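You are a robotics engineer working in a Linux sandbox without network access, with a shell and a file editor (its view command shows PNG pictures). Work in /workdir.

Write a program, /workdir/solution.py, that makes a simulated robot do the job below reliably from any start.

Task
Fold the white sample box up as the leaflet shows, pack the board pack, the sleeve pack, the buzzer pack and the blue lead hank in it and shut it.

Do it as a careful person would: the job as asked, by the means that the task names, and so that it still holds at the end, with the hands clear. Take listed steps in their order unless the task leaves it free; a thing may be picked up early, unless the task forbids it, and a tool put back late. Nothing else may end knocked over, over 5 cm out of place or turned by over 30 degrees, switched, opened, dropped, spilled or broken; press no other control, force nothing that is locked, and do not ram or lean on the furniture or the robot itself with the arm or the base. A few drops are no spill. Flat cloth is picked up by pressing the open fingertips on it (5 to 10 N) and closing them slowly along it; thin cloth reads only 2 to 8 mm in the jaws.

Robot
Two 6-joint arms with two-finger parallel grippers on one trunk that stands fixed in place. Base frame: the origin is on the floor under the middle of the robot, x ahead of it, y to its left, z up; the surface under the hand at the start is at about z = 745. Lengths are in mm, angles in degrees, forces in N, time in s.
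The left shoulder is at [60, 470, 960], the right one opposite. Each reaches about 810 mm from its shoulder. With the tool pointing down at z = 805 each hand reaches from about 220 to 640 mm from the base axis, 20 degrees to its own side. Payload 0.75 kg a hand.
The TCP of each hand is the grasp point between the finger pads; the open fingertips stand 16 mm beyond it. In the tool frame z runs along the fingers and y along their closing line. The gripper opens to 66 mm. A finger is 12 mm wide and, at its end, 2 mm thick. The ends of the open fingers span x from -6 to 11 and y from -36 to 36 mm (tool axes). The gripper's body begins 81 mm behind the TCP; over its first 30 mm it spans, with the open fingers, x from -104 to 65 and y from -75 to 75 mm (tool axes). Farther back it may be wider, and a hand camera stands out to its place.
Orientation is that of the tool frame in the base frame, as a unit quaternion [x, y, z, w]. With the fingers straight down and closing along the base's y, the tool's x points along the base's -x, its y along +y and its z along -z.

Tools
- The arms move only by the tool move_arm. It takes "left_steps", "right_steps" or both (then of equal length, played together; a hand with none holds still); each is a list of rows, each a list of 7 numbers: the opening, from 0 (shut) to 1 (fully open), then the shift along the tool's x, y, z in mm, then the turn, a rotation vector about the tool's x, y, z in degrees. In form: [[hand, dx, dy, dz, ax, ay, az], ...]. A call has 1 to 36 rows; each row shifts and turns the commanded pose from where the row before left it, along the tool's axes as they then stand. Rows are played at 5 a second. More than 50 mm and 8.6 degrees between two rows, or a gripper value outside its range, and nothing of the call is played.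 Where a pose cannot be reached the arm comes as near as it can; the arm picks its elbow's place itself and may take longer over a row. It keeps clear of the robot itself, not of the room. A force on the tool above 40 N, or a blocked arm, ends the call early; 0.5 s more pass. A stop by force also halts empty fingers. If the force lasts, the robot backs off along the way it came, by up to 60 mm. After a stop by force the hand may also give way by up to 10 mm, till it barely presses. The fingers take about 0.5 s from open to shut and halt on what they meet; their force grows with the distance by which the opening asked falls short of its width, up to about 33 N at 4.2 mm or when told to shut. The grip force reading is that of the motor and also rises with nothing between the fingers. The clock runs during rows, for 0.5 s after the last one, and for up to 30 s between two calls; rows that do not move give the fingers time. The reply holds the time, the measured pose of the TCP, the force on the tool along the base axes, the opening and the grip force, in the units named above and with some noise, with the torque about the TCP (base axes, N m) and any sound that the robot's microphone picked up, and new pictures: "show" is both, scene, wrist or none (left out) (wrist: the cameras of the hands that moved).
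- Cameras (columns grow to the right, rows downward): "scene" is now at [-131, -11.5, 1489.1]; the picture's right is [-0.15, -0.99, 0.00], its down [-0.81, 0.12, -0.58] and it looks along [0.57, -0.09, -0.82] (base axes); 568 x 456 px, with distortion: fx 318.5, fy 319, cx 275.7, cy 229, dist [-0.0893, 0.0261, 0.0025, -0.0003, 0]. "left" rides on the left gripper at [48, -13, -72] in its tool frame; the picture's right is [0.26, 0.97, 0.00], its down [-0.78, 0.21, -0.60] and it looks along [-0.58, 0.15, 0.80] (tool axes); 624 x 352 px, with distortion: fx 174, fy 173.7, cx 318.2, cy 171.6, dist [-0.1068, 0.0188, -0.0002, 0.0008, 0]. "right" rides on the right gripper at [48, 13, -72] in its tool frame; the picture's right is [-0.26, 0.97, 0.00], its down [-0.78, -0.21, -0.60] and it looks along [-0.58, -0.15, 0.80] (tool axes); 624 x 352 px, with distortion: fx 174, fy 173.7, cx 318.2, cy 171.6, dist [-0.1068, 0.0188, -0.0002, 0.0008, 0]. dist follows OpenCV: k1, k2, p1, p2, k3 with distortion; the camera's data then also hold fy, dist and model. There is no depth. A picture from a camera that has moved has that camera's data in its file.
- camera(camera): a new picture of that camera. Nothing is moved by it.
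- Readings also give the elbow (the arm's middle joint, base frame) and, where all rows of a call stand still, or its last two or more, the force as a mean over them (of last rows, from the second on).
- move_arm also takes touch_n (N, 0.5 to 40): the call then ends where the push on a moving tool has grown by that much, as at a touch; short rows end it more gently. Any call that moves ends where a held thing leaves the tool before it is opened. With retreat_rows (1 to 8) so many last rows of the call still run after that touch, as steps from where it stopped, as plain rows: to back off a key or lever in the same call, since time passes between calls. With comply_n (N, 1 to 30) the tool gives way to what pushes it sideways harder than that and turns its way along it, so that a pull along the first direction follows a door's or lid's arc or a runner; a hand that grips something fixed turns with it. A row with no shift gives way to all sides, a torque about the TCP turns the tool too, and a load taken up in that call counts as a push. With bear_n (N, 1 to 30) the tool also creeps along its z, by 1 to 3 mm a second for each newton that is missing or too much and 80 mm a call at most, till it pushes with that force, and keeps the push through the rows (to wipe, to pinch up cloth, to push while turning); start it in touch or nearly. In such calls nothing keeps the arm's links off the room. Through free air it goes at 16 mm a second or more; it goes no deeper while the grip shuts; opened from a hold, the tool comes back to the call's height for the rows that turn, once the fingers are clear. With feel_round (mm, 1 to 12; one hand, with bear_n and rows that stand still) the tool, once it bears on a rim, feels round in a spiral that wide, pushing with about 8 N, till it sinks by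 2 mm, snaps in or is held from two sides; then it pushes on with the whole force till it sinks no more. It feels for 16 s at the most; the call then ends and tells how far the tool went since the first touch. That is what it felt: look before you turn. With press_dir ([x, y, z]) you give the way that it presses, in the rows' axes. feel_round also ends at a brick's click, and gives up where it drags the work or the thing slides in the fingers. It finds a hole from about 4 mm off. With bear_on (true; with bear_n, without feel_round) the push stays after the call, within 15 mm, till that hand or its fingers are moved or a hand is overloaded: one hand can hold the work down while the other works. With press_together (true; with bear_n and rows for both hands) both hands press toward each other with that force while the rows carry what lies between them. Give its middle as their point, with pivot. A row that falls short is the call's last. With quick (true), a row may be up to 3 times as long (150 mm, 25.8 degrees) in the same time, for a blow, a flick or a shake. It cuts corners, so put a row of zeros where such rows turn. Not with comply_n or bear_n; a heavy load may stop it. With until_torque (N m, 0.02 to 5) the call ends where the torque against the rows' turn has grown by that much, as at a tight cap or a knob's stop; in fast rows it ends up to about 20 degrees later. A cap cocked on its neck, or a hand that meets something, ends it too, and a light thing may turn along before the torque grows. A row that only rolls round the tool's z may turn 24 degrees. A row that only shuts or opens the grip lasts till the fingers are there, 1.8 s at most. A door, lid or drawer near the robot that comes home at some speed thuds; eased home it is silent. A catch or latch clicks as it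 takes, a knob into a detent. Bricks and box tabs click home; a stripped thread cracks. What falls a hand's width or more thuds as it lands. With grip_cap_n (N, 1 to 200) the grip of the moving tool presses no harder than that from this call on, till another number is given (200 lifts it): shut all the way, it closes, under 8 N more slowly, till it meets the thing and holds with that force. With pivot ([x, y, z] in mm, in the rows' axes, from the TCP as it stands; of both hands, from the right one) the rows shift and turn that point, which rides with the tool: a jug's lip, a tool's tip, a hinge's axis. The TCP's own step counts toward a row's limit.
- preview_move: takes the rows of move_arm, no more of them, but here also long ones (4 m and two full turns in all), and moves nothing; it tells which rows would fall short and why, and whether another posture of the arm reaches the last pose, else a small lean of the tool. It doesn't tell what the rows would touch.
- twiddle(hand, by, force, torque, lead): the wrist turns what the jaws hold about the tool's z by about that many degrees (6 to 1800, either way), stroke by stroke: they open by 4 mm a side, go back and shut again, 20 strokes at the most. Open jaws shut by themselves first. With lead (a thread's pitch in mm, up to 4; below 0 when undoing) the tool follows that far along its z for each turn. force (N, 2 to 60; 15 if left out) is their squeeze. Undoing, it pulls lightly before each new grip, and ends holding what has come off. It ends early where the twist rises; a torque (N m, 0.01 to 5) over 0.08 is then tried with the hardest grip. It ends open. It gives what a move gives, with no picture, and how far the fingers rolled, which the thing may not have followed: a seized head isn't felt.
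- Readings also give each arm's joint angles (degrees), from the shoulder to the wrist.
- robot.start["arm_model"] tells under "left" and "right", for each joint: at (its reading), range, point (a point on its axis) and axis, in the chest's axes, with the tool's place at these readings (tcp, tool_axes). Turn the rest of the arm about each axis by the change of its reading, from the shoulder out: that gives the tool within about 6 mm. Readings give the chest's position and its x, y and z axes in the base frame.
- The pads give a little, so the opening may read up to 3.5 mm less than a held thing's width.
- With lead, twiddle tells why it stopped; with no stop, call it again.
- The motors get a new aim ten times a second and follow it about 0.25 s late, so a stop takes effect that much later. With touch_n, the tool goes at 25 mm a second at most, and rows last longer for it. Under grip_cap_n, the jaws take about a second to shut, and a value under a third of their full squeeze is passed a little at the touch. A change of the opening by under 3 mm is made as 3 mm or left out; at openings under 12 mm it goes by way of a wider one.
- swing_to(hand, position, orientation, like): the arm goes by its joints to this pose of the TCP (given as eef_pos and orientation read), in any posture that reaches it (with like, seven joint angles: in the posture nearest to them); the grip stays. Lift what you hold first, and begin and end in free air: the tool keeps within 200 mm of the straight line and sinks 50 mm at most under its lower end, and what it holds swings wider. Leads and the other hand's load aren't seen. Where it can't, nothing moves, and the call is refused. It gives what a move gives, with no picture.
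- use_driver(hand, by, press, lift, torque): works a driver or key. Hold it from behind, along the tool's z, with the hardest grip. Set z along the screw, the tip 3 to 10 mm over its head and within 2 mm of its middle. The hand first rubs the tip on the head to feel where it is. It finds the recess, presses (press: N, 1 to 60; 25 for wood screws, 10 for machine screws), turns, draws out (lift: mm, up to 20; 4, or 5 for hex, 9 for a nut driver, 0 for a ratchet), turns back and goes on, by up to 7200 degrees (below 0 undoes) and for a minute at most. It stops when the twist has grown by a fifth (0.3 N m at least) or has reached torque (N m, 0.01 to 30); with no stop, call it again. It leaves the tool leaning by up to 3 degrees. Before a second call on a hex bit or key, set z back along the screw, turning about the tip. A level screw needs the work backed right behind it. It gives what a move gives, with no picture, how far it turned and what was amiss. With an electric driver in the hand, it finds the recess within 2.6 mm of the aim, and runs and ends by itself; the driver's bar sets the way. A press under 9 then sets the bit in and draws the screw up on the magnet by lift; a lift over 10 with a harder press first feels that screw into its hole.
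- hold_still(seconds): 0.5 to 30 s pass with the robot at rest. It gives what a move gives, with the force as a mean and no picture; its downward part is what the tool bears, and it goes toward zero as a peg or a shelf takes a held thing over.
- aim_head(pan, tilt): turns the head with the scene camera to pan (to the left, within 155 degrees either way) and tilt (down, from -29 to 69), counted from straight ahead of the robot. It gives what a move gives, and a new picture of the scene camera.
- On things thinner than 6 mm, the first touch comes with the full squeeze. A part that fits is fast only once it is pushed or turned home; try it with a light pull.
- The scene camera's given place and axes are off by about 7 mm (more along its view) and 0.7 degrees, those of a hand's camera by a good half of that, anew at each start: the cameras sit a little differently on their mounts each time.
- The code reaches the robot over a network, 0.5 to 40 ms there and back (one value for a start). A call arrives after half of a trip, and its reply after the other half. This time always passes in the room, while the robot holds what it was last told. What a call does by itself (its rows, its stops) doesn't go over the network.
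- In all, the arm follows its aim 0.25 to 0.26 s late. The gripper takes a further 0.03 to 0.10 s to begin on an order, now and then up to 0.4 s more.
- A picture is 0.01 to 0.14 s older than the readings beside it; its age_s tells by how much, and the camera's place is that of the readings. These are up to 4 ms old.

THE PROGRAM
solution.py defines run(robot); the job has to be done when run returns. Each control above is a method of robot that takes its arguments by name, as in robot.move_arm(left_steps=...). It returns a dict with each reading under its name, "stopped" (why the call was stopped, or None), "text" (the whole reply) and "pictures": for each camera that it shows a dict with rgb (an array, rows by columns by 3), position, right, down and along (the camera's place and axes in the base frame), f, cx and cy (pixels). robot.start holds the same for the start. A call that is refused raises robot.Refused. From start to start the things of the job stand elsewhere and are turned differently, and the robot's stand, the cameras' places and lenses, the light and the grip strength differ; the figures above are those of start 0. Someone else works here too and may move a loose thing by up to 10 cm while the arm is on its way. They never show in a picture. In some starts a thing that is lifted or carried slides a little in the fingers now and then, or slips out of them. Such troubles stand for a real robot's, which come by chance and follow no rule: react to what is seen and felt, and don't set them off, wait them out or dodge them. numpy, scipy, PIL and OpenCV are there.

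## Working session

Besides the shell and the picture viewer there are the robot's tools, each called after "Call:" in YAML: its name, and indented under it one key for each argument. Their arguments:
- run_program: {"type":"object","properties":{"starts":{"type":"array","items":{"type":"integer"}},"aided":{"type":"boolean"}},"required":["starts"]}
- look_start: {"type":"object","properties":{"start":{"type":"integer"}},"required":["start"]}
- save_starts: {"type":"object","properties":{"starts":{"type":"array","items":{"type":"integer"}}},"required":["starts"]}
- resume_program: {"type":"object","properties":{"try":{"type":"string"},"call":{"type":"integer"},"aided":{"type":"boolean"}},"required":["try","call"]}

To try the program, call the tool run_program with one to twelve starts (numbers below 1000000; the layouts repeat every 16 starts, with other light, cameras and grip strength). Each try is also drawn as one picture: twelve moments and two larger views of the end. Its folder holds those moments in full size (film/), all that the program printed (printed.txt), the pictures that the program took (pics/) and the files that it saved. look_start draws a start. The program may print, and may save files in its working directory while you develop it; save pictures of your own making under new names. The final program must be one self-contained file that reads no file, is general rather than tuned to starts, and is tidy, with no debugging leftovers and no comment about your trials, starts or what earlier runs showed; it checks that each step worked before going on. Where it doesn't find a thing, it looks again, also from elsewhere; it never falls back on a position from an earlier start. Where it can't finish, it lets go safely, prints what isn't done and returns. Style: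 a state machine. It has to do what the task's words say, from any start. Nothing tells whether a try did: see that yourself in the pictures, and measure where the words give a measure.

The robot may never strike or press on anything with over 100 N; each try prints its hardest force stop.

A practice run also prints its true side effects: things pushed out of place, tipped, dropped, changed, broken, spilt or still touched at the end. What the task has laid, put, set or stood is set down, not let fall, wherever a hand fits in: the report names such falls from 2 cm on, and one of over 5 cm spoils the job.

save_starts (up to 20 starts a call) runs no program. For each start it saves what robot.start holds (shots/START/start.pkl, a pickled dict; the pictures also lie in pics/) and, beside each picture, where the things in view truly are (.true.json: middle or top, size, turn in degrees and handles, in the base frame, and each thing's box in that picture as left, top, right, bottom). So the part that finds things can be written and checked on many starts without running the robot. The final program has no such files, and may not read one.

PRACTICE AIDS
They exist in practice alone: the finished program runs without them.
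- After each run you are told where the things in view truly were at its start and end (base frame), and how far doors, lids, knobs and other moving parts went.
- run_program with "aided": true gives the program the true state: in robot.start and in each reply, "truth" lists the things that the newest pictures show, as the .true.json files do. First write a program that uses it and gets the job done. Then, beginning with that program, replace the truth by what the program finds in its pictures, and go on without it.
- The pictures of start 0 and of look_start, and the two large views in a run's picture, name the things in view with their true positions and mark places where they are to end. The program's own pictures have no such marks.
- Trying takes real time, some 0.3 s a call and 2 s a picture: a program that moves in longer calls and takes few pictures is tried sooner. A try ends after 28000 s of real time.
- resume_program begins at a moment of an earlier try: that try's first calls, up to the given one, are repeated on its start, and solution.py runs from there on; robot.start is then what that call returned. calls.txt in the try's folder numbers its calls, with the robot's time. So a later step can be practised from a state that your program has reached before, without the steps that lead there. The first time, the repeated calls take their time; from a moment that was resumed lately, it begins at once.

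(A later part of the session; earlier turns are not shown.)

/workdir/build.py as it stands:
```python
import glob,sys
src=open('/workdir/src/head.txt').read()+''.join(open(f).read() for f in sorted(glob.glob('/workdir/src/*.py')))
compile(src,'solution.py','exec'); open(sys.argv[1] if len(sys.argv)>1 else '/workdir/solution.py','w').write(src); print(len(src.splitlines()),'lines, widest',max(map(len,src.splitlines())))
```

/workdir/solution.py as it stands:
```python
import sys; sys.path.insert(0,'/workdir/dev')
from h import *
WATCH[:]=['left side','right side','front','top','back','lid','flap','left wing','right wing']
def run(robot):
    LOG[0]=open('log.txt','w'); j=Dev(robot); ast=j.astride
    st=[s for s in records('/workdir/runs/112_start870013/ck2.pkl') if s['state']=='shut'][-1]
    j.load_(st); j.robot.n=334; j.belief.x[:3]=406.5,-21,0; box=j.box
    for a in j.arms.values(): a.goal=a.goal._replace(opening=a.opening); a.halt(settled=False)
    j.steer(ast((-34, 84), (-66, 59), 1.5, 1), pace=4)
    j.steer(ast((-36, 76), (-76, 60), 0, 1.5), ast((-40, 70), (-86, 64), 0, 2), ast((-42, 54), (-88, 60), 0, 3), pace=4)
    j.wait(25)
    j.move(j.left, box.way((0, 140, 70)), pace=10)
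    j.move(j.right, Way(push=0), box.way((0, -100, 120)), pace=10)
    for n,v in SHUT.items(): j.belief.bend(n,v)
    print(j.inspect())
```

```bash
cd /workdir && python3 build.py && cp solution.py dev/built_ctx16a.py && wc solution.py && cp -r src /tmp/src_ctx16 && ls runs | tail -30
```

```text
1905 lines, widest 120
 1905 11795 93437 solution.py
109_start680010
109_start710014
109_start97208
110_start730000
110_start740001
110_start750002
110_start760003
110_start770004
110_start780005
110_start790006
110_start800007
110_start810008
110_start820009
110_start830010
110_start840014
111_start850011
111_start860012
111_start870013
111_start880015
111_start890011
111_start900012
111_start910013
111_start920015
111_start930014
111_start940002
111_start950004
111_start960003
112_start870013
113_start870013
114_start870013
```

```bash
cd /workdir && wc src/* && cat src/head.txt src/a_base.py
```

```text
  117   559  3460 src/a_base.py
  531  3649 26330 src/b_model.py
  227  1497 11463 src/c_motion.py
  254  1580 12883 src/d_bench.py
  728  4308 37267 src/e_job.py
    5    51   267 src/head.txt
   43   151  1767 src/z_run.py
 1905 11795 93437 total
"""Fold the sample box as its leaflet shows, pack the four packs in it and shut it.

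The job is a state machine (class Job). The box is modelled as hinged panels, whose outline is fitted to the
pictures; the same fit calibrates the arms and cameras at the start.
"""
import contextlib
import copy
from collections import Counter, namedtuple

import numpy as np
import cv2
from scipy.ndimage import map_coordinates
from scipy.spatial.transform import Rotation

rad, deg, norm = np.radians, np.degrees, np.linalg.norm
TABLE = 745.0


class Trouble(Exception):
    """A step did not come off."""


# ---------------------------------------------------------------- geometry

def V(*a):
    return np.array(a, float)


EX, EY, EZ = np.eye(3)


def unit(v):
    return np.asarray(v, float) / norm(v)


def turn(v):
    """Rotation matrix of a rotation vector."""
    return cv2.Rodrigues(np.asarray(v, float))[0]


def rotvec(R):
    return Rotation.from_matrix(R).as_rotvec()


def ry(a):
    c, s = np.cos(a), np.sin(a)
    return np.array([[c, 0, s], [0, 1, 0], [-s, 0, c]])


def rz(a):
    c, s = np.cos(a), np.sin(a)
    return np.array([[c, -s, 0], [s, c, 0], [0, 0, 1]])


def wrap(a):
    return (a + np.pi) % (2 * np.pi) - np.pi


def tool(z, x=None, y=None):
    """Tool axes with the fingers along z and the x or y axis as near as may be to the one given."""
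    z = unit(z)
    x = unit(np.cross(y, z)) if x is None else unit(V(*x) - z * (z @ x))
    return np.c_[x, np.cross(z, x), z]


DOWN = tool(-EZ, x=-EX)

# ---------------------------------------------------------------- arm kinematics

SIDE = {'left': 1, 'right': -1}
UPPER, CRANK, FORE, HAND = np.hypot(300, 60), np.arctan2(60, 300), 300.0, 199.7
LOW = rad([-173, -102, 6, -172, -103, -172])
HIGH = rad([173, 68, 170, 172, 124, 172])


def shoulder(hand):
    return V(60, 470 * SIDE[hand], 960)


def chain(hand, q):
    """TCP, tool axes, and a point and the direction of each joint's axis."""
    s, o = SIDE[hand], shoulder(hand)
    R0 = rz(-s * q[0])
    elbow = o + (R0 @ ry(q[1] + CRANK))[:, 2] * UPPER
    R1 = R0 @ ry(q[1] + q[2])
    wrist = elbow + R1[:, 2] * FORE
    R2 = R1 @ rz(-s * q[3])
    R = R2 @ ry(q[4]) @ rz(-s * q[5])
    points = np.array([o, o, elbow, wrist, wrist, wrist])
    axes = np.array([-s * EZ, R0[:, 1], R0[:, 1], -s * R1[:, 2], R2[:, 1], -s * R[:, 2]])
    return wrist + R[:, 2] * HAND, R, points, axes


def forward(hand, q):
    return chain(hand, q)[:2]


def inverse(hand, p, R, near=None):
    """The joint angles for a pose (nearest to `near`, else with the wrist bent down), or None if it is too far off."""
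    s = SIDE[hand]
    w = p - R[:, 2] * HAND - shoulder(hand)
    r = np.hypot(w[0], w[1])
    d = np.hypot(r, w[2])
    if not 50 < d < UPPER + FORE - 0.5:
        return None
    az, slope = np.arctan2(w[1], w[0]), np.arctan2(r, w[2])
    q1 = slope - np.arccos((UPPER ** 2 + d * d - FORE ** 2) / (2 * UPPER * d)) - CRANK
    q2 = slope + np.arccos((FORE ** 2 + d * d - UPPER ** 2) / (2 * FORE * d)) - q1
    M = (rz(az) @ ry(q1 + q2)).T @ R
    q4 = np.arccos(np.clip(M[2, 2], -1, 1))
    q3, q5 = np.arctan2(M[1, 2], M[0, 2]), np.arctan2(M[2, 1], -M[2, 0])
    both = [V(-s * az, q1, q2, wrap(-s * q3 + k * np.pi), (1 - 2 * k) * q4, wrap(-s * q5 + k * np.pi))
            for k in (0, 1)]
    return both[0] if near is None else min(both, key=lambda q: np.abs(q - near).sum())


def read_joints(reply, hand):
    q = rad(np.delete(np.array(reply[hand + '_joint angles'], float), 2))
    R = Rotation.from_quat(reply[hand + '_orientation']).as_matrix()
    finer = inverse(hand, V(*reply[hand + '_eef_pos']), R, q)
    return finer if finer is not None and np.abs(finer - q).max() < rad(0.3) else q
```

```bash
cd /workdir && cat src/b_model.py
```

```text
# ---------------------------------------------------------------- the box

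CARD = 3.0


def both_halves(half):
    half = np.array(half, float)
    return np.r_[half, half[::-1] * [-1, 1]]


def make_panels():
    """name: (parent, point of the crease, its axis, outline), on the flat blank.

    The blank's origin is the middle of its floor, its x points to the right side, its y to the lid.
    """
    panels = {
        'floor': (None, None, None, both_halves([(86.5, -79), (86.5, 79)])),
        'front': ('floor', (0, -79), -EX, both_halves([(86.7, -130.2), (86.7, -79)])),
        'top': ('front', (0, -130.2), -EX, both_halves([(84.2, -136.9), (84.2, -130.2)])),
        'inner': ('top', (0, -136.9), -EX, both_halves(
            [(30, -187.5), (31, -190.5), (64, -190.5), (65, -187.5), (81.5, -187.5), (84.2, -136.9)])),
        'back': ('floor', (0, 79), EX, both_halves([(86.7, 79), (86.7, 130.2)])),
        'lid': ('back', (0, 130.2), EX, both_halves([(82, 130.2), (82, 278.2)])),
        'flap': ('lid', (0, 278.2), EX, both_halves([(77, 278.2), (66, 320.4)])),
    }
    side = np.array([(86.5, -75.8), (138, -75.8), (138, 75.8), (86.5, 75.8)])
    wing = np.array([(82, 136.3), (91, 138.3), (99, 143.4), (107, 152), (116, 165.5), (125, 183), (125, 254.8),
                     (82, 271.5)])
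    for s, name in ((1, 'right'), (-1, 'left')):
        panels[name + ' side'] = ('floor', (86.5 * s, 0), -s * EY, (side * [s, 1])[::s])
        for e, end, far in ((1, 'back', 134.3), (-1, 'front', 136.6)):
            ear = np.array([(90, 75.8), (136, 75.8), (136, far - 20.3), (126, far), (90, far)])
            panels[f'{name} {end} ear'] = (name + ' side', (0, 75.8 * e), e * EX, (ear * [s, e])[::s * e])
        panels[name + ' wing'] = ('lid', (82 * s, 0), -s * EY, (wing * [s, 1])[::s])
    return panels


PANELS = make_panels()
NUMBER = {name: k for k, name in enumerate(PANELS)}
CREASES = list(PANELS)[1:]


def outline_points(step=4.0):
    """Points along all panels' outlines: panel number, place, and the way the outline runs there."""
    rows = []
    for k, panel in enumerate(PANELS.values()):
        for a, b in zip(panel[3], np.roll(panel[3], -1, 0)):
            n = max(1, int(norm(b - a) / step))
            rows += [(k, *(a + (b - a) * (i + 0.5) / n), *unit(b - a), norm(b - a)) for i in range(n)]
    rows = np.array(rows)
    zero = np.zeros(len(rows))
    return rows[:, 0].astype(int), np.c_[rows[:, 1:3], zero], np.c_[rows[:, 3:5], zero], rows[:, 5] > 6


def blank_map():
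    """The flat blank in cells of half a millimetre, each with its panel's number or -1."""
    cells = np.full((1100, 600), -1, np.int16)
    for k, panel in enumerate(PANELS.values()):
        cv2.fillPoly(cells, [np.round(2 * (panel[3] + BLANK_ORIGIN)).astype(np.int32)], k)
    return cells


RIM_PANEL, RIM, RIM_WAY, RIM_LONG = outline_points()
BLANK_ORIGIN = V(150, 200)
BLANK = blank_map()


def panel_frames(place, angles):
    """For each panel the R and t that take its middle plane from the flat blank into the base frame."""
    R, t = [turn(V(place[4], place[5], 0)) @ rz(place[2])], [V(place[0], place[1], TABLE + CARD / 2 + place[3])]
    for name, angle in zip(CREASES, angles):
        parent, point, axis, _ = PANELS[name]
        k, Q, c = NUMBER[parent], turn(axis * angle), V(*point, 0)
        R.append(R[k] @ Q)
        t.append(t[k] + R[k] @ (c - Q @ c))
    return np.array(R), np.array(t)


def first_hit(R, t, eye, rays):
    """The number of the panel that each ray from an eye meets first, or -1."""
    start, way = np.einsum('kj,kji->ki', eye - t, R)[:, None], rays @ R
    depth = (np.sign(start[..., 2]) * CARD / 2 - start[..., 2]) / (way[..., 2] + 1e-12)
    cell = 2 * (start[..., :2] + depth[..., None] * way[..., :2] + BLANK_ORIGIN)
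    u, v = np.moveaxis(np.round(cell.clip(0, (599, 1099))).astype(int), -1, 0)
    hit = (BLANK[v, u] == np.arange(len(R))[:, None]) & (depth > 0)
    return np.where(hit.any(0), np.where(hit, depth, np.inf).argmin(0), -1)


# ---------------------------------------------------------------- pictures

def grid(low, high, cell, height=0.0):
    xs, ys = np.arange(low[0], high[0], cell), np.arange(low[1], high[1], cell)
    return np.stack(np.meshgrid(xs, ys, [TABLE + height], indexing='ij'), -1)[:, :, 0]


def cast(eye, points, height=0.0):
    """Where the lines from an eye through points meet a level plane."""
    d = points - eye
    return (eye + d * (TABLE + height - eye[2]) / np.minimum(d[:, 2:], -10))[:, :2]


# The tints in which a camera may show the table, and under each the tint that the card then has.
TINTS = np.arange(-1.1, -0.1, 0.02) + [[0], [0.49]]


class View:
    """A picture, with the camera's pose as the robot reads it. Colours are relative to the table's."""

    def __init__(self, name, picture, q, tally):
        self.name, self.q = name, q
        self.rgb = np.asarray(picture['rgb'])
        self.height, self.width = self.rgb.shape[:2]
        self.place = V(*picture['position'])
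        u, _, vt = np.linalg.svd(np.c_[picture['right'], picture['down'], picture['along']])
        self.axes = u @ vt
        self.focal = V(picture['f'], picture.get('fy', picture['f']))
        self.centre = V(picture['cx'], picture['cy'])
        self.dist = V(*picture.get('dist', np.zeros(5)))
        self.image = cv2.GaussianBlur(self.rgb.astype(np.float32), (0, 0), 0.7)
        self.image /= self.table_colour(tally)

    def table_colour(self, tally):
        """The table's colour, by the tally of TINTS over all of this camera's pictures, to which this one is added."""
        c = self.sample((self.place, self.axes), grid((280, -300), (560, 560), 8)).reshape(-1, 3)
        c = c[c[:, 1] > 50]
        tally += (np.abs(tint(c)[:, None, None] - TINTS) < 0.1).sum(0)
        brown = TINTS[0, tally.prod(0).argmax()]
        c = c[np.abs(tint(c) - brown) < 0.25]
        return np.median(c, 0) if len(c) > 30 else 100 * np.exp(brown * V(-0.4, 0, 0.6))

    def project(self, pose, points):
        c = (points - pose[0]) @ pose[1]
        z = np.maximum(c[..., 2], 0.3 * np.hypot(c[..., 0], c[..., 1]) + 1e-6)
        x, y = c[..., 0] / z, c[..., 1] / z
        k1, k2, p1, p2, k3 = self.dist
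        r2 = x * x + y * y
        g = 1 + r2 * (k1 + r2 * (k2 + r2 * k3))
        u = x * g + 2 * p1 * x * y + p2 * (r2 + 2 * x * x)
        v = y * g + p1 * (r2 + 2 * y * y) + 2 * p2 * x * y
        return np.stack([u, v], -1) * self.focal + self.centre

    def sees(self, pose, points):
        uv, d = self.project(pose, points), points - pose[0]
        return ((uv > 3).all(-1) & (uv < [self.width - 4, self.height - 4]).all(-1)
                & (d @ pose[1][:, 2] > 0.42 * norm(d, axis=-1)))

    def colours(self, uv):
        return np.stack([map_coordinates(self.image[..., k], [uv[..., 1], uv[..., 0]], order=1, mode='nearest')
                         for k in range(3)], -1)

    def sample(self, pose, points):
        """The colours at points in space; black where they are out of view."""
        return self.colours(self.project(pose, points)) * self.sees(pose, points)[..., None]


def ramp(value, start, full):
    return np.clip((value - start) / (full - start), 0, 1).astype(np.float32)


def tint(c):
    return np.log((c[..., 2] + 0.05) / (c[..., 0] + 0.05))


def whiteness(c):
    return c[..., 2] - 0.8 * c[..., 0]


def is_table(c):
    return (np.abs(tint(c)) < 0.18) & (c[..., 1] > 0.45) & (c[..., 0] < 1.18 * c[..., 1])


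def is_card(c):
    return (tint(c) > 0.2) & (c[..., 1] > 0.9)


def correlate(image, kernel):
    return cv2.filter2D(image, -1, kernel.astype(np.float32), borderType=cv2.BORDER_CONSTANT)


# ---------------------------------------------------------------- what is known of arms, cameras and box

CAMERAS = 'scene', 'left', 'right'

# The table's near and right edges; the foot and the right end of the leaflet that stands at its back.
Table = namedtuple('Table', 'near right foot end')

# A normal points from light to dark, and is a pixel long or a millimetre, whichever is more.
Contour = namedtuple('Contour', 'pick face uv normal shade')


class Fit(namedtuple('Fit', 'x cov good bad bare stray', defaults=(0, 0))):
    """A belief after a view, and how many points of the box's outline bear it out or belie it.

    For the head camera, also how many cm2 show bare table within the outline, and card beside it.
    """

    @property
    def merit(self):
        return self.good - 1.5 * self.bad - self.bare - self.stray

    @property
    def sound(self):
        return self.good >= 30 and self.bad < 0.3 * self.good and self.bare < 18

    @property
    def sure(self):
        return self.sound and self.bad < 0.08 * self.good and self.bare + self.stray < 12


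def best_of(fits):
    """The best of some fits; the first stands unless clearly beaten."""
    return max(fits, key=lambda fit: fit.merit + max(12, fit.good / 8) * (fit is fits[0]))


class Belief:
    """A Gaussian over the joints' reading errors, the cameras' mounts, the box's place and its creases.

    It is refined by fitting the box's outline to pictures.
    """

    def __init__(self):
        spreads = {'box': [30, 30, rad(10), 0.3, 1e-4, 1e-4], 'creases': [1e-4] * len(CREASES),
                   'scene mount': [6] * 3 + [rad(0.7)] * 3}
        for hand in SIDE:
            spreads[hand + ' joints'] = rad([1, 0.6, 0.6, 3, 1.5, 2])
            spreads[hand + ' mount'] = [3.5] * 3 + [rad(0.35)] * 3
        for camera in CAMERAS:
            spreads[camera + ' glare'] = [0.3]
            spreads[camera + ' jitter'] = V(0.4, 0.4, 0.4, *rad([0.1] * 3))
        self.at, n = {}, 0
        for key, s in spreads.items():
            self.at[key] = np.arange(n, n + len(s))
            n += len(s)
        self.at['place'] = self.at['box'][:3]
        self.spreads, self.table = spreads, Table(-1e6, -1e6, 1e6, 1e6)
        self.x, self.creep, self.cov = np.zeros(n), np.zeros(n), np.zeros((n, n))
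        self.forget()

    def __getitem__(self, key):
        return self.x[self.at[key]]

    def suppose(self, index, value, spread):
        """Forget some entries and start them anew."""
        self.x[index] = value
        self.cov[index, :] = self.cov[:, index] = 0
        self.cov[index, index] = np.square(spread)

    def forget(self):
        """Start anew, with no more than a rough idea of where the flat blank lies."""
        self.calibrated = False
        for key, spread in self.spreads.items():
            self.suppose(self.at[key], self[key] if key == 'box' else 0, spread)

    def loosen(self, mm):
        """Allow for the box having moved by about this much, and for its free creases having crept."""
        self.creep[self.at['place']] = mm, mm, mm / 150
        self.cov += np.diag(self.creep ** 2)

    def freeze(self):
        """Take the arms' and cameras' errors as known. What is left of them is put down to each picture's jitter."""
        self.calibrated = True
        for key in self.at:
            if key.endswith(('joints', 'mount')):
                self.suppose(self.at[key], self[key], 1e-4)

    def crease(self, name):
        return self.at['creases'][CREASES.index(name)]

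    def angle(self, name):
        return deg(self.x[self.crease(name)])

    def bend(self, name, angle, spread=0.005):
        self.suppose(self.crease(name), rad(angle), rad(spread))
        self.creep[self.crease(name)] = rad(spread) / 3

    def bent(self, angles):
        """A guess with other angles at some creases."""
        x = self.x.copy()
        for name, angle in angles.items():
            x[self.crease(name)] = rad(angle)
        return x

    def frames(self, x=None):
        x = self.x if x is None else x
        return panel_frames(x[self.at['box']], x[self.at['creases']])

    def camera(self, view, x=None):
        """Where a view's camera truly was."""
        x = self.x if x is None else x
        p, R = view.place, view.axes
        if view.q is not None:
            p0, R0 = forward(view.name, view.q)
            p1, R1 = forward(view.name, view.q + x[self.at[view.name + ' joints']])
            p, R = p1 + R1 @ R0.T @ (p - p0), R1 @ R0.T @ R
        m = x[self.at[view.name + ' mount']] + x[self.at[view.name + ' jitter']]
        return p + R @ m[:3], R @ turn(m[3:])

    def rim(self, x=None, pick=slice(None), face=1):
        """Outline points on the panels' inner (1) or outer (-1) face."""
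        (R, t), k = self.frames(x), RIM_PANEL[pick]
        return np.einsum('nij,nj->ni', R[k], RIM[pick] + np.multiply.outer(face, EZ * CARD / 2)) + t[k]

    @staticmethod
    def fill(outlines, shape):
        mask = np.zeros(shape, np.uint8)
        for k in range(len(PANELS)):
            cv2.fillPoly(mask, [np.round(outlines[RIM_PANEL == k].clip(-3000, 3000) * 8).astype(np.int32)], 1, shift=3)
        return cv2.morphologyEx(mask, cv2.MORPH_CLOSE, np.ones((5, 5), np.uint8))

    def shadow(self, view, height=0.0, x=None):
        """The box's outlines, cast from a view's camera on a level plane."""
        return cast(self.camera(view, x)[0], self.rim(x), height)

    def cover(self, view, points, margin, x=None):
        """Where on a level grid of points the box shows in a view, widened or narrowed by a margin."""
        cell = points[1, 0, 0] - points[0, 0, 0]
        outlines = (self.shadow(view, points[0, 0, 2] - TABLE, x) - points[0, 0, :2]) / cell
        size, change = int(abs(margin) / cell) * 2 + 1, cv2.dilate if margin > 0 else cv2.erode
        return change(self.fill(outlines[:, ::-1], points.shape[:2]), np.ones((size, size), np.uint8))

    def mismatch(self, view, x, cell=3.0):
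        """How many cm2 of a view show bare table where the box should be, and card where the table should."""
        points = grid(x[:2] - (260, 300), x[:2] + 420, cell)
        c = view.sample(self.camera(view, x), points)
        within, near, far = (self.cover(view, points, margin, x) > 0 for margin in (-6, 9, 40))
        on_table = (points[..., 0] > self.table.near + 10) & (points[..., 0] < self.table.foot - 10)
        bare, stray = within & is_table(c) & (c[..., 1] > 0.8), far & ~near & on_table & is_card(c)
        return V(bare.sum(), stray.sum()) * cell ** 2 / 100

    def contour(self, view, x):
        """The outline points at which a view should show lit card beside the table or a shaded wall."""
        pose, (R, t) = self.camera(view, x), self.frames(x)
        faces = np.sign(np.einsum('ki,ki->k', R[:, :, 2], pose[0] - t))
        lit = np.append((faces > 0) | (faces * R[:, 2, 2] > 0.35), False)
        face = faces[RIM_PANEL]
        points = self.rim(x, face=face)
        pick = np.flatnonzero(RIM_LONG & view.sees(pose, points))
        face, points, k = face[pick], points[pick], RIM_PANEL[pick]
        rays, way = points - pose[0], np.einsum('nij,nj->ni', R[k], RIM_WAY[pick])
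        out = np.cross(rays, way) * face[:, None]
        pixel = rays @ pose[1][:, 2] / view.focal[0]
        out *= (np.maximum(pixel, 1) / (norm(out, axis=1) + 1e-9))[:, None]
        own, inner, near, far = (first_hit(R, t, pose[0], rays + steps * out) for steps in (-0.7, -2.5, 2.5, 5))
        behind, open_air = cast(pose[0], points)[:, 0], (near < 0) & (far < 0)
        keep = ((own == k) & (lit[inner] == lit[k]) & (lit[near] != lit[k]) & (lit[far] != lit[k])
                & (~open_air | (behind < self.table.foot - 4)))
        cut_shows = (np.cross(way, R[k, :, 2]) * rays).sum(1) < 0
        face = np.where(~lit[k] & cut_shows, -face, face)[keep]
        points = self.rim(x, pick[keep], face)
        uv = view.project(pose, points)
        along = view.project(pose, points + 0.5 * way[keep]) - uv
        length = (faces * np.where(lit[:-1], 1, -1))[k[keep]] / np.minimum(pixel[keep], 1)
        normal = np.c_[-along[:, 1], along[:, 0]] * (length / (norm(along, axis=1) + 1e-9))[:, None]
        return Contour(pick[keep], face, uv, normal, (~open_air | (behind < self.table.near + 4))[keep])

    def slopes(self, view, x, free, contour):
        """How far each contour point moves along its normal with each free entry."""
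        def pixels(y):
            uv = view.project(self.camera(view, y), self.rim(y, contour.pick, contour.face))
            return (uv * contour.normal).sum(1) / (contour.normal ** 2).sum(1) + y[self.at[view.name + ' glare'][0]]
        base, J = pixels(x), np.zeros((len(contour.pick), len(x)))
        for i in free:
            y = x.copy()
            y[i] += 1e-4
            J[:, i] = (pixels(y) - base) / 1e-4
        return J

    @staticmethod
    def find_edges(view, contour, reach):
        """Along each normal, how far off the step from lit card to table or shade lies, and whether there is one."""
        s = np.arange(-reach - 3.5, reach + 3.6, 0.5)
        c = view.colours(contour.uv[:, None] + s[None, :, None] * contour.normal[:, None])
        step = whiteness(c[:, 5:-9]) - whiteness(c[:, 9:-5])
        inside, outside = c[:, :-14], c[:, 14:]
        browner = (tint(outside) < np.minimum(0.3, tint(inside) - 0.15)) & (outside[..., 1] > 0.12)
        greyer = contour.shade[:, None] & (outside[..., 1] > 0.65) & (outside[..., 1] < 0.8 * inside[..., 1])
        fits = (browner | greyer) & (tint(inside) > 0.1) & (inside[..., 1] > 0.6)
        score = step * fits / (1 + (s[7:-7] / (reach + 1)) ** 2)
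        i, k = np.arange(len(c)), score.argmax(1).clip(1, step.shape[1] - 2)
        a, b, d = step[i, k - 1], step[i, k], step[i, k + 1]
        found = (score[i, k] > 0.06) & (b >= a) & (b >= d)
        return s[k + 7] + 0.25 * (a - d) / np.minimum(a - 2 * b + d, -1e-9), found

    def fit(self, view, guess=None, reaches=(16, 16, 8, 8, 4, 4, 2.5, 2.5)):
        """The belief after a view, starting from its own mean or from another guess."""
        x = mean = self.x if guess is None else guess
        fit = Fit(x, self.cov, 0, 0)
        keys = ['box', 'creases'] + [k for k in self.at if k.startswith(view.name)]
        free = [i for k in keys for i in self.at[k] if self.cov[i, i] > 1e-7]
        prior = np.linalg.inv(self.cov)
        for reach in reaches:
            contour = self.contour(view, x)
            if len(contour.pick) < 5:
                break
            off, found = self.find_edges(view, contour, reach)
            off = off - x[self.at[view.name + ' glare'][0]]
            J = self.slopes(view, x, free, contour)
            scale, dx = max(0.5, reach / 5), np.zeros(len(x))
            for _ in range(5):
                w = found / (1 + ((off - J @ dx) / scale) ** 2) ** (2 if reach < 5 else 1) / (2 * scale) ** 2
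                cov = np.linalg.inv(prior + J.T @ (J * w[:, None]))
                dx = cov @ (J.T @ (w * off) + prior @ (mean - x))
            x = x + dx
            good = found & (np.abs(off - J @ dx) < 1.2)
            inside, outside = (view.colours(contour.uv + steps * contour.normal) for steps in (-2, 3))
            bad = (is_table(inside) | is_card(outside)) & ~contour.shade
            fit = Fit(x, cov, int(good.sum()), int((bad & ~good).sum()))
        return Fit(*fit[:4], *self.mismatch(view, fit.x)) if view.name == 'scene' else fit

    def search(self, view, guess, turns, cell=4.0):
        """The fit from the place where a view shows the shape of a guess best, turned by one of `turns`."""
        points = grid((150, -400), (720, 720), cell)
        c = view.sample(self.camera(view), points)
        white = ramp(whiteness(c), 0.3, 0.6) * (c[..., 1] > 0.8) * (points[..., 0] < self.table.foot) - is_table(c)
        outlines, half, best = self.shadow(view, x=guess) - self['place'][:2], int(380 / cell), (-np.inf,)
        for angle in turns:
            inside = self.fill((outlines @ rz(angle)[:2, :2].T / cell + half)[:, ::-1], (2 * half + 1,) * 2)
            band = np.ones((11, 11), np.uint8)
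            score = correlate(white, 2.0 * inside - cv2.dilate(inside, band) - 0.8 * cv2.erode(inside, band))
            best = max(best, (score.max(), *points.reshape(-1, 3)[score.argmax(), :2], angle))
        lost = copy.deepcopy(self)
        lost.x = guess.copy()
        lost.suppose(lost.at['place'], (best[1], best[2], wrap(self['place'][2] + best[3])), (15, 15, 0.1))
        return lost.fit(view)

    def adopt(self, fit):
        self.x, self.cov = fit.x.copy(), (fit.cov + fit.cov.T) / 2
        for camera in CAMERAS:
            key = camera + ' jitter'
            self.suppose(self.at[key], 0, self.spreads[key] * (2.5 if self.calibrated and camera in SIDE else 1))


# ---------------------------------------------------------------- the table and the packs

Pack = namedtuple('Pack', 'name length width height labelled')
Spot = namedtuple('Spot', 'point yaw')
BOARD, SLEEVE, BUZZER, HANK = PACKS = (
    Pack('board pack', 66, 42, 20, True), Pack('sleeve pack', 56, 40, 18, True),
    Pack('buzzer pack', 58, 36, 18, True), Pack('blue lead hank', 66, 36, 20, False))


def span(pack, yaw):
    """How far a turned pack extends along x and y."""
    return np.abs(rz(yaw)[:2, :2]) @ (pack.length, pack.width)


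def colour_on_table(pack, c):
    """How like a pack's own colour (pink, black, orange or blue) some colours are."""
    r, g, b = np.moveaxis(np.log(c + 0.05), -1, 0)
    return {BOARD: ramp(r + 0.7 * b - 1.7 * g, 0.08, 0.3) * ramp(b - g, -0.1, 0.1),
            SLEEVE: ramp(c[..., 0], 0.8, 0.45) * ramp(b - r, 0.05, 0.2),
            BUZZER: ramp(r - b, 0.12, 0.45),
            HANK: ramp(b - r, 0.15, 0.9) * ramp(c[..., 0], 1.15, 0.8) * ramp(c[..., 2], 0.45, 0.8)}[pack]


def colour_on_card(pack, c, floor):
    """The same in the box's shade, judged against colours from its floor."""
    low, high = np.percentile(floor[:, 1], [55, 85])
    white = np.median(floor[(floor[:, 1] >= low) & (floor[:, 1] <= high)], 0)
    r, g, b = np.moveaxis(np.log((c + 0.03) / (white + 0.03)), -1, 0)
    return {BOARD: ramp(r + 0.7 * b - 1.7 * g, 0.15, 0.45) * ramp(b - g, -0.1, 0.1),
            SLEEVE: ramp(g, -0.4, -1) * ramp(np.abs(r - b), 0.5, 0.25),
            BUZZER: ramp(r - b, 0.4, 1) * ramp(g - b, 0, 0.3),
            HANK: ramp(b - r, 0.15, 0.6)}[pack] * (c[..., 1] > 0)


def stencils(pack, cell, blur):
    """For each yaw, the weights that average over a pack's face, over its rim, and over a wider band round its face."""
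    reach = np.arange(-int(52 / cell), int(52 / cell) + 1) * cell
    x, y = np.meshgrid(reach, reach, indexing='ij')
    for yaw in rad(np.arange(0, 180, 3 * cell)):
        out = np.maximum(np.abs(x * np.cos(yaw) + y * np.sin(yaw)) - pack.length / 2,
                         np.abs(y * np.cos(yaw) - x * np.sin(yaw)) - pack.width / 2)
        face = ramp(out, cell / 2 - 2.5, -cell / 2 - 2.5)
        rim, band = (ramp(out, end + cell / 2, end - cell / 2) - face for end in (blur, 8))
        yield face / face.sum(), rim / rim.sum(), band / band.sum()


def best_spot(scores, least, points, base, taken):
    """The best of the scores for each yaw and point, away from points that are taken; None if it is too low."""
    for point in taken:
        scores = scores * (norm(points[..., :2] - point[:2], axis=-1) > 33)
    k, i, j = np.unravel_index(scores.argmax(), scores.shape)
    return Spot(V(*points[i, j, :2], TABLE + base), np.pi * k / len(scores)) if scores[k, i, j] > least else None


def find_on_table(belief, view, pack, low, high, cell, taken=(), trust=0.0):
    """Where a pack shows best on the table between two corners: a white label in a coloured rim, or a blue patch.

    `trust` is how much a label counts whose rim does not show its colour.
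    """
    points = grid(V(*low) - 50, V(*high) + 50, cell, pack.height * (1 if pack.labelled else 0.7))
    c = view.sample(belief.camera(view), points)
    colour, white = colour_on_table(pack, c), ramp(c[..., 1], 1.05, 1.45)
    shapes, rims = [], []
    for face, rim, band in stencils(pack, cell, 2):
        shapes.append(correlate(white, face - rim) if pack.labelled else correlate(colour, face - band))
        rims.append(correlate(colour, band - face) if pack.labelled else np.ones_like(colour))
    peaks = shapes == cv2.dilate(np.max(shapes, 0), np.ones((int(15 / cell) * 2 + 1,) * 2, np.uint8))
    allowed = (((points[..., :2] >= low) & (points[..., :2] <= high)).all(-1) & (belief.cover(view, points, 10) == 0)
               & ((points[..., 0] < belief.table.foot) | (points[..., 1] < belief.table.end - 35)))
    coloured = np.maximum(trust, ramp(np.array(rims), 0, 0.2) ** 0.5)
    return best_spot(shapes * coloured * peaks * allowed, 0.2, points, 0, taken)


def find_in_box(belief, view, pack, taken=(), cell=1.5):
    """Where a pack shows best on the box's floor: a thin coloured rim, or a blue patch."""
    pose, middle = belief.camera(view), belief['place'][:2]
    points = grid(middle - 120, middle + 120, cell, CARD + pack.height * (1 if pack.labelled else 0.7))
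    floor = view.sample(pose, grid(middle - 65, middle + 65, 4, CARD)).reshape(-1, 3)
    colour = colour_on_card(pack, view.sample(pose, points), floor)
    thin = cv2.morphologyEx(colour, cv2.MORPH_TOPHAT, np.ones((int(14 / cell),) * 2, np.uint8))
    scores = [correlate(thin, rim - face) if pack.labelled else correlate(colour, face - band)
              for face, rim, band in stencils(pack, cell, 0.5)]
    return best_spot(scores * (np.abs(points[..., :2] - middle) < 70).all(-1), 0.28, points, CARD, taken)


def find_table(belief, view, cell=4.0):
    """The table's edges, and where the leaflet stands behind the blank."""
    points = grid((150, -600), (900, 560), cell)
    c, card = view.sample(belief.camera(view), points), belief.cover(view, points, 8)
    _, parts = cv2.connectedComponents(cv2.morphologyEx(is_table(c) | card, cv2.MORPH_OPEN, np.ones((3, 3), np.uint8)))
    top = parts == np.bincount(parts[card > 0]).argmax()
    x, y = np.where(top, points[..., 0], np.nan), np.where(top, points[..., 1], np.nan)
    xs, ys = points[:, 0, 0], points[0, :, 1]
    near = np.median(np.fmin.reduce(x[:, (ys > -250) & (ys < 300)], 0, initial=xs[-1]))
    right = np.median(np.fmin.reduce(y[(xs > near + 20) & (xs < near + 250)], 1, initial=0))
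    foot = np.percentile(np.fmax.reduce(x[:, (ys > 0) & (ys < 450)], 0, initial=xs[0]), 20)
    leaflet = is_card(c[np.abs(xs - min(foot + 110, 850)) < 40]).mean(0) > 0.7
    return Table(near, right, foot, ys[leaflet].min(initial=300))
```

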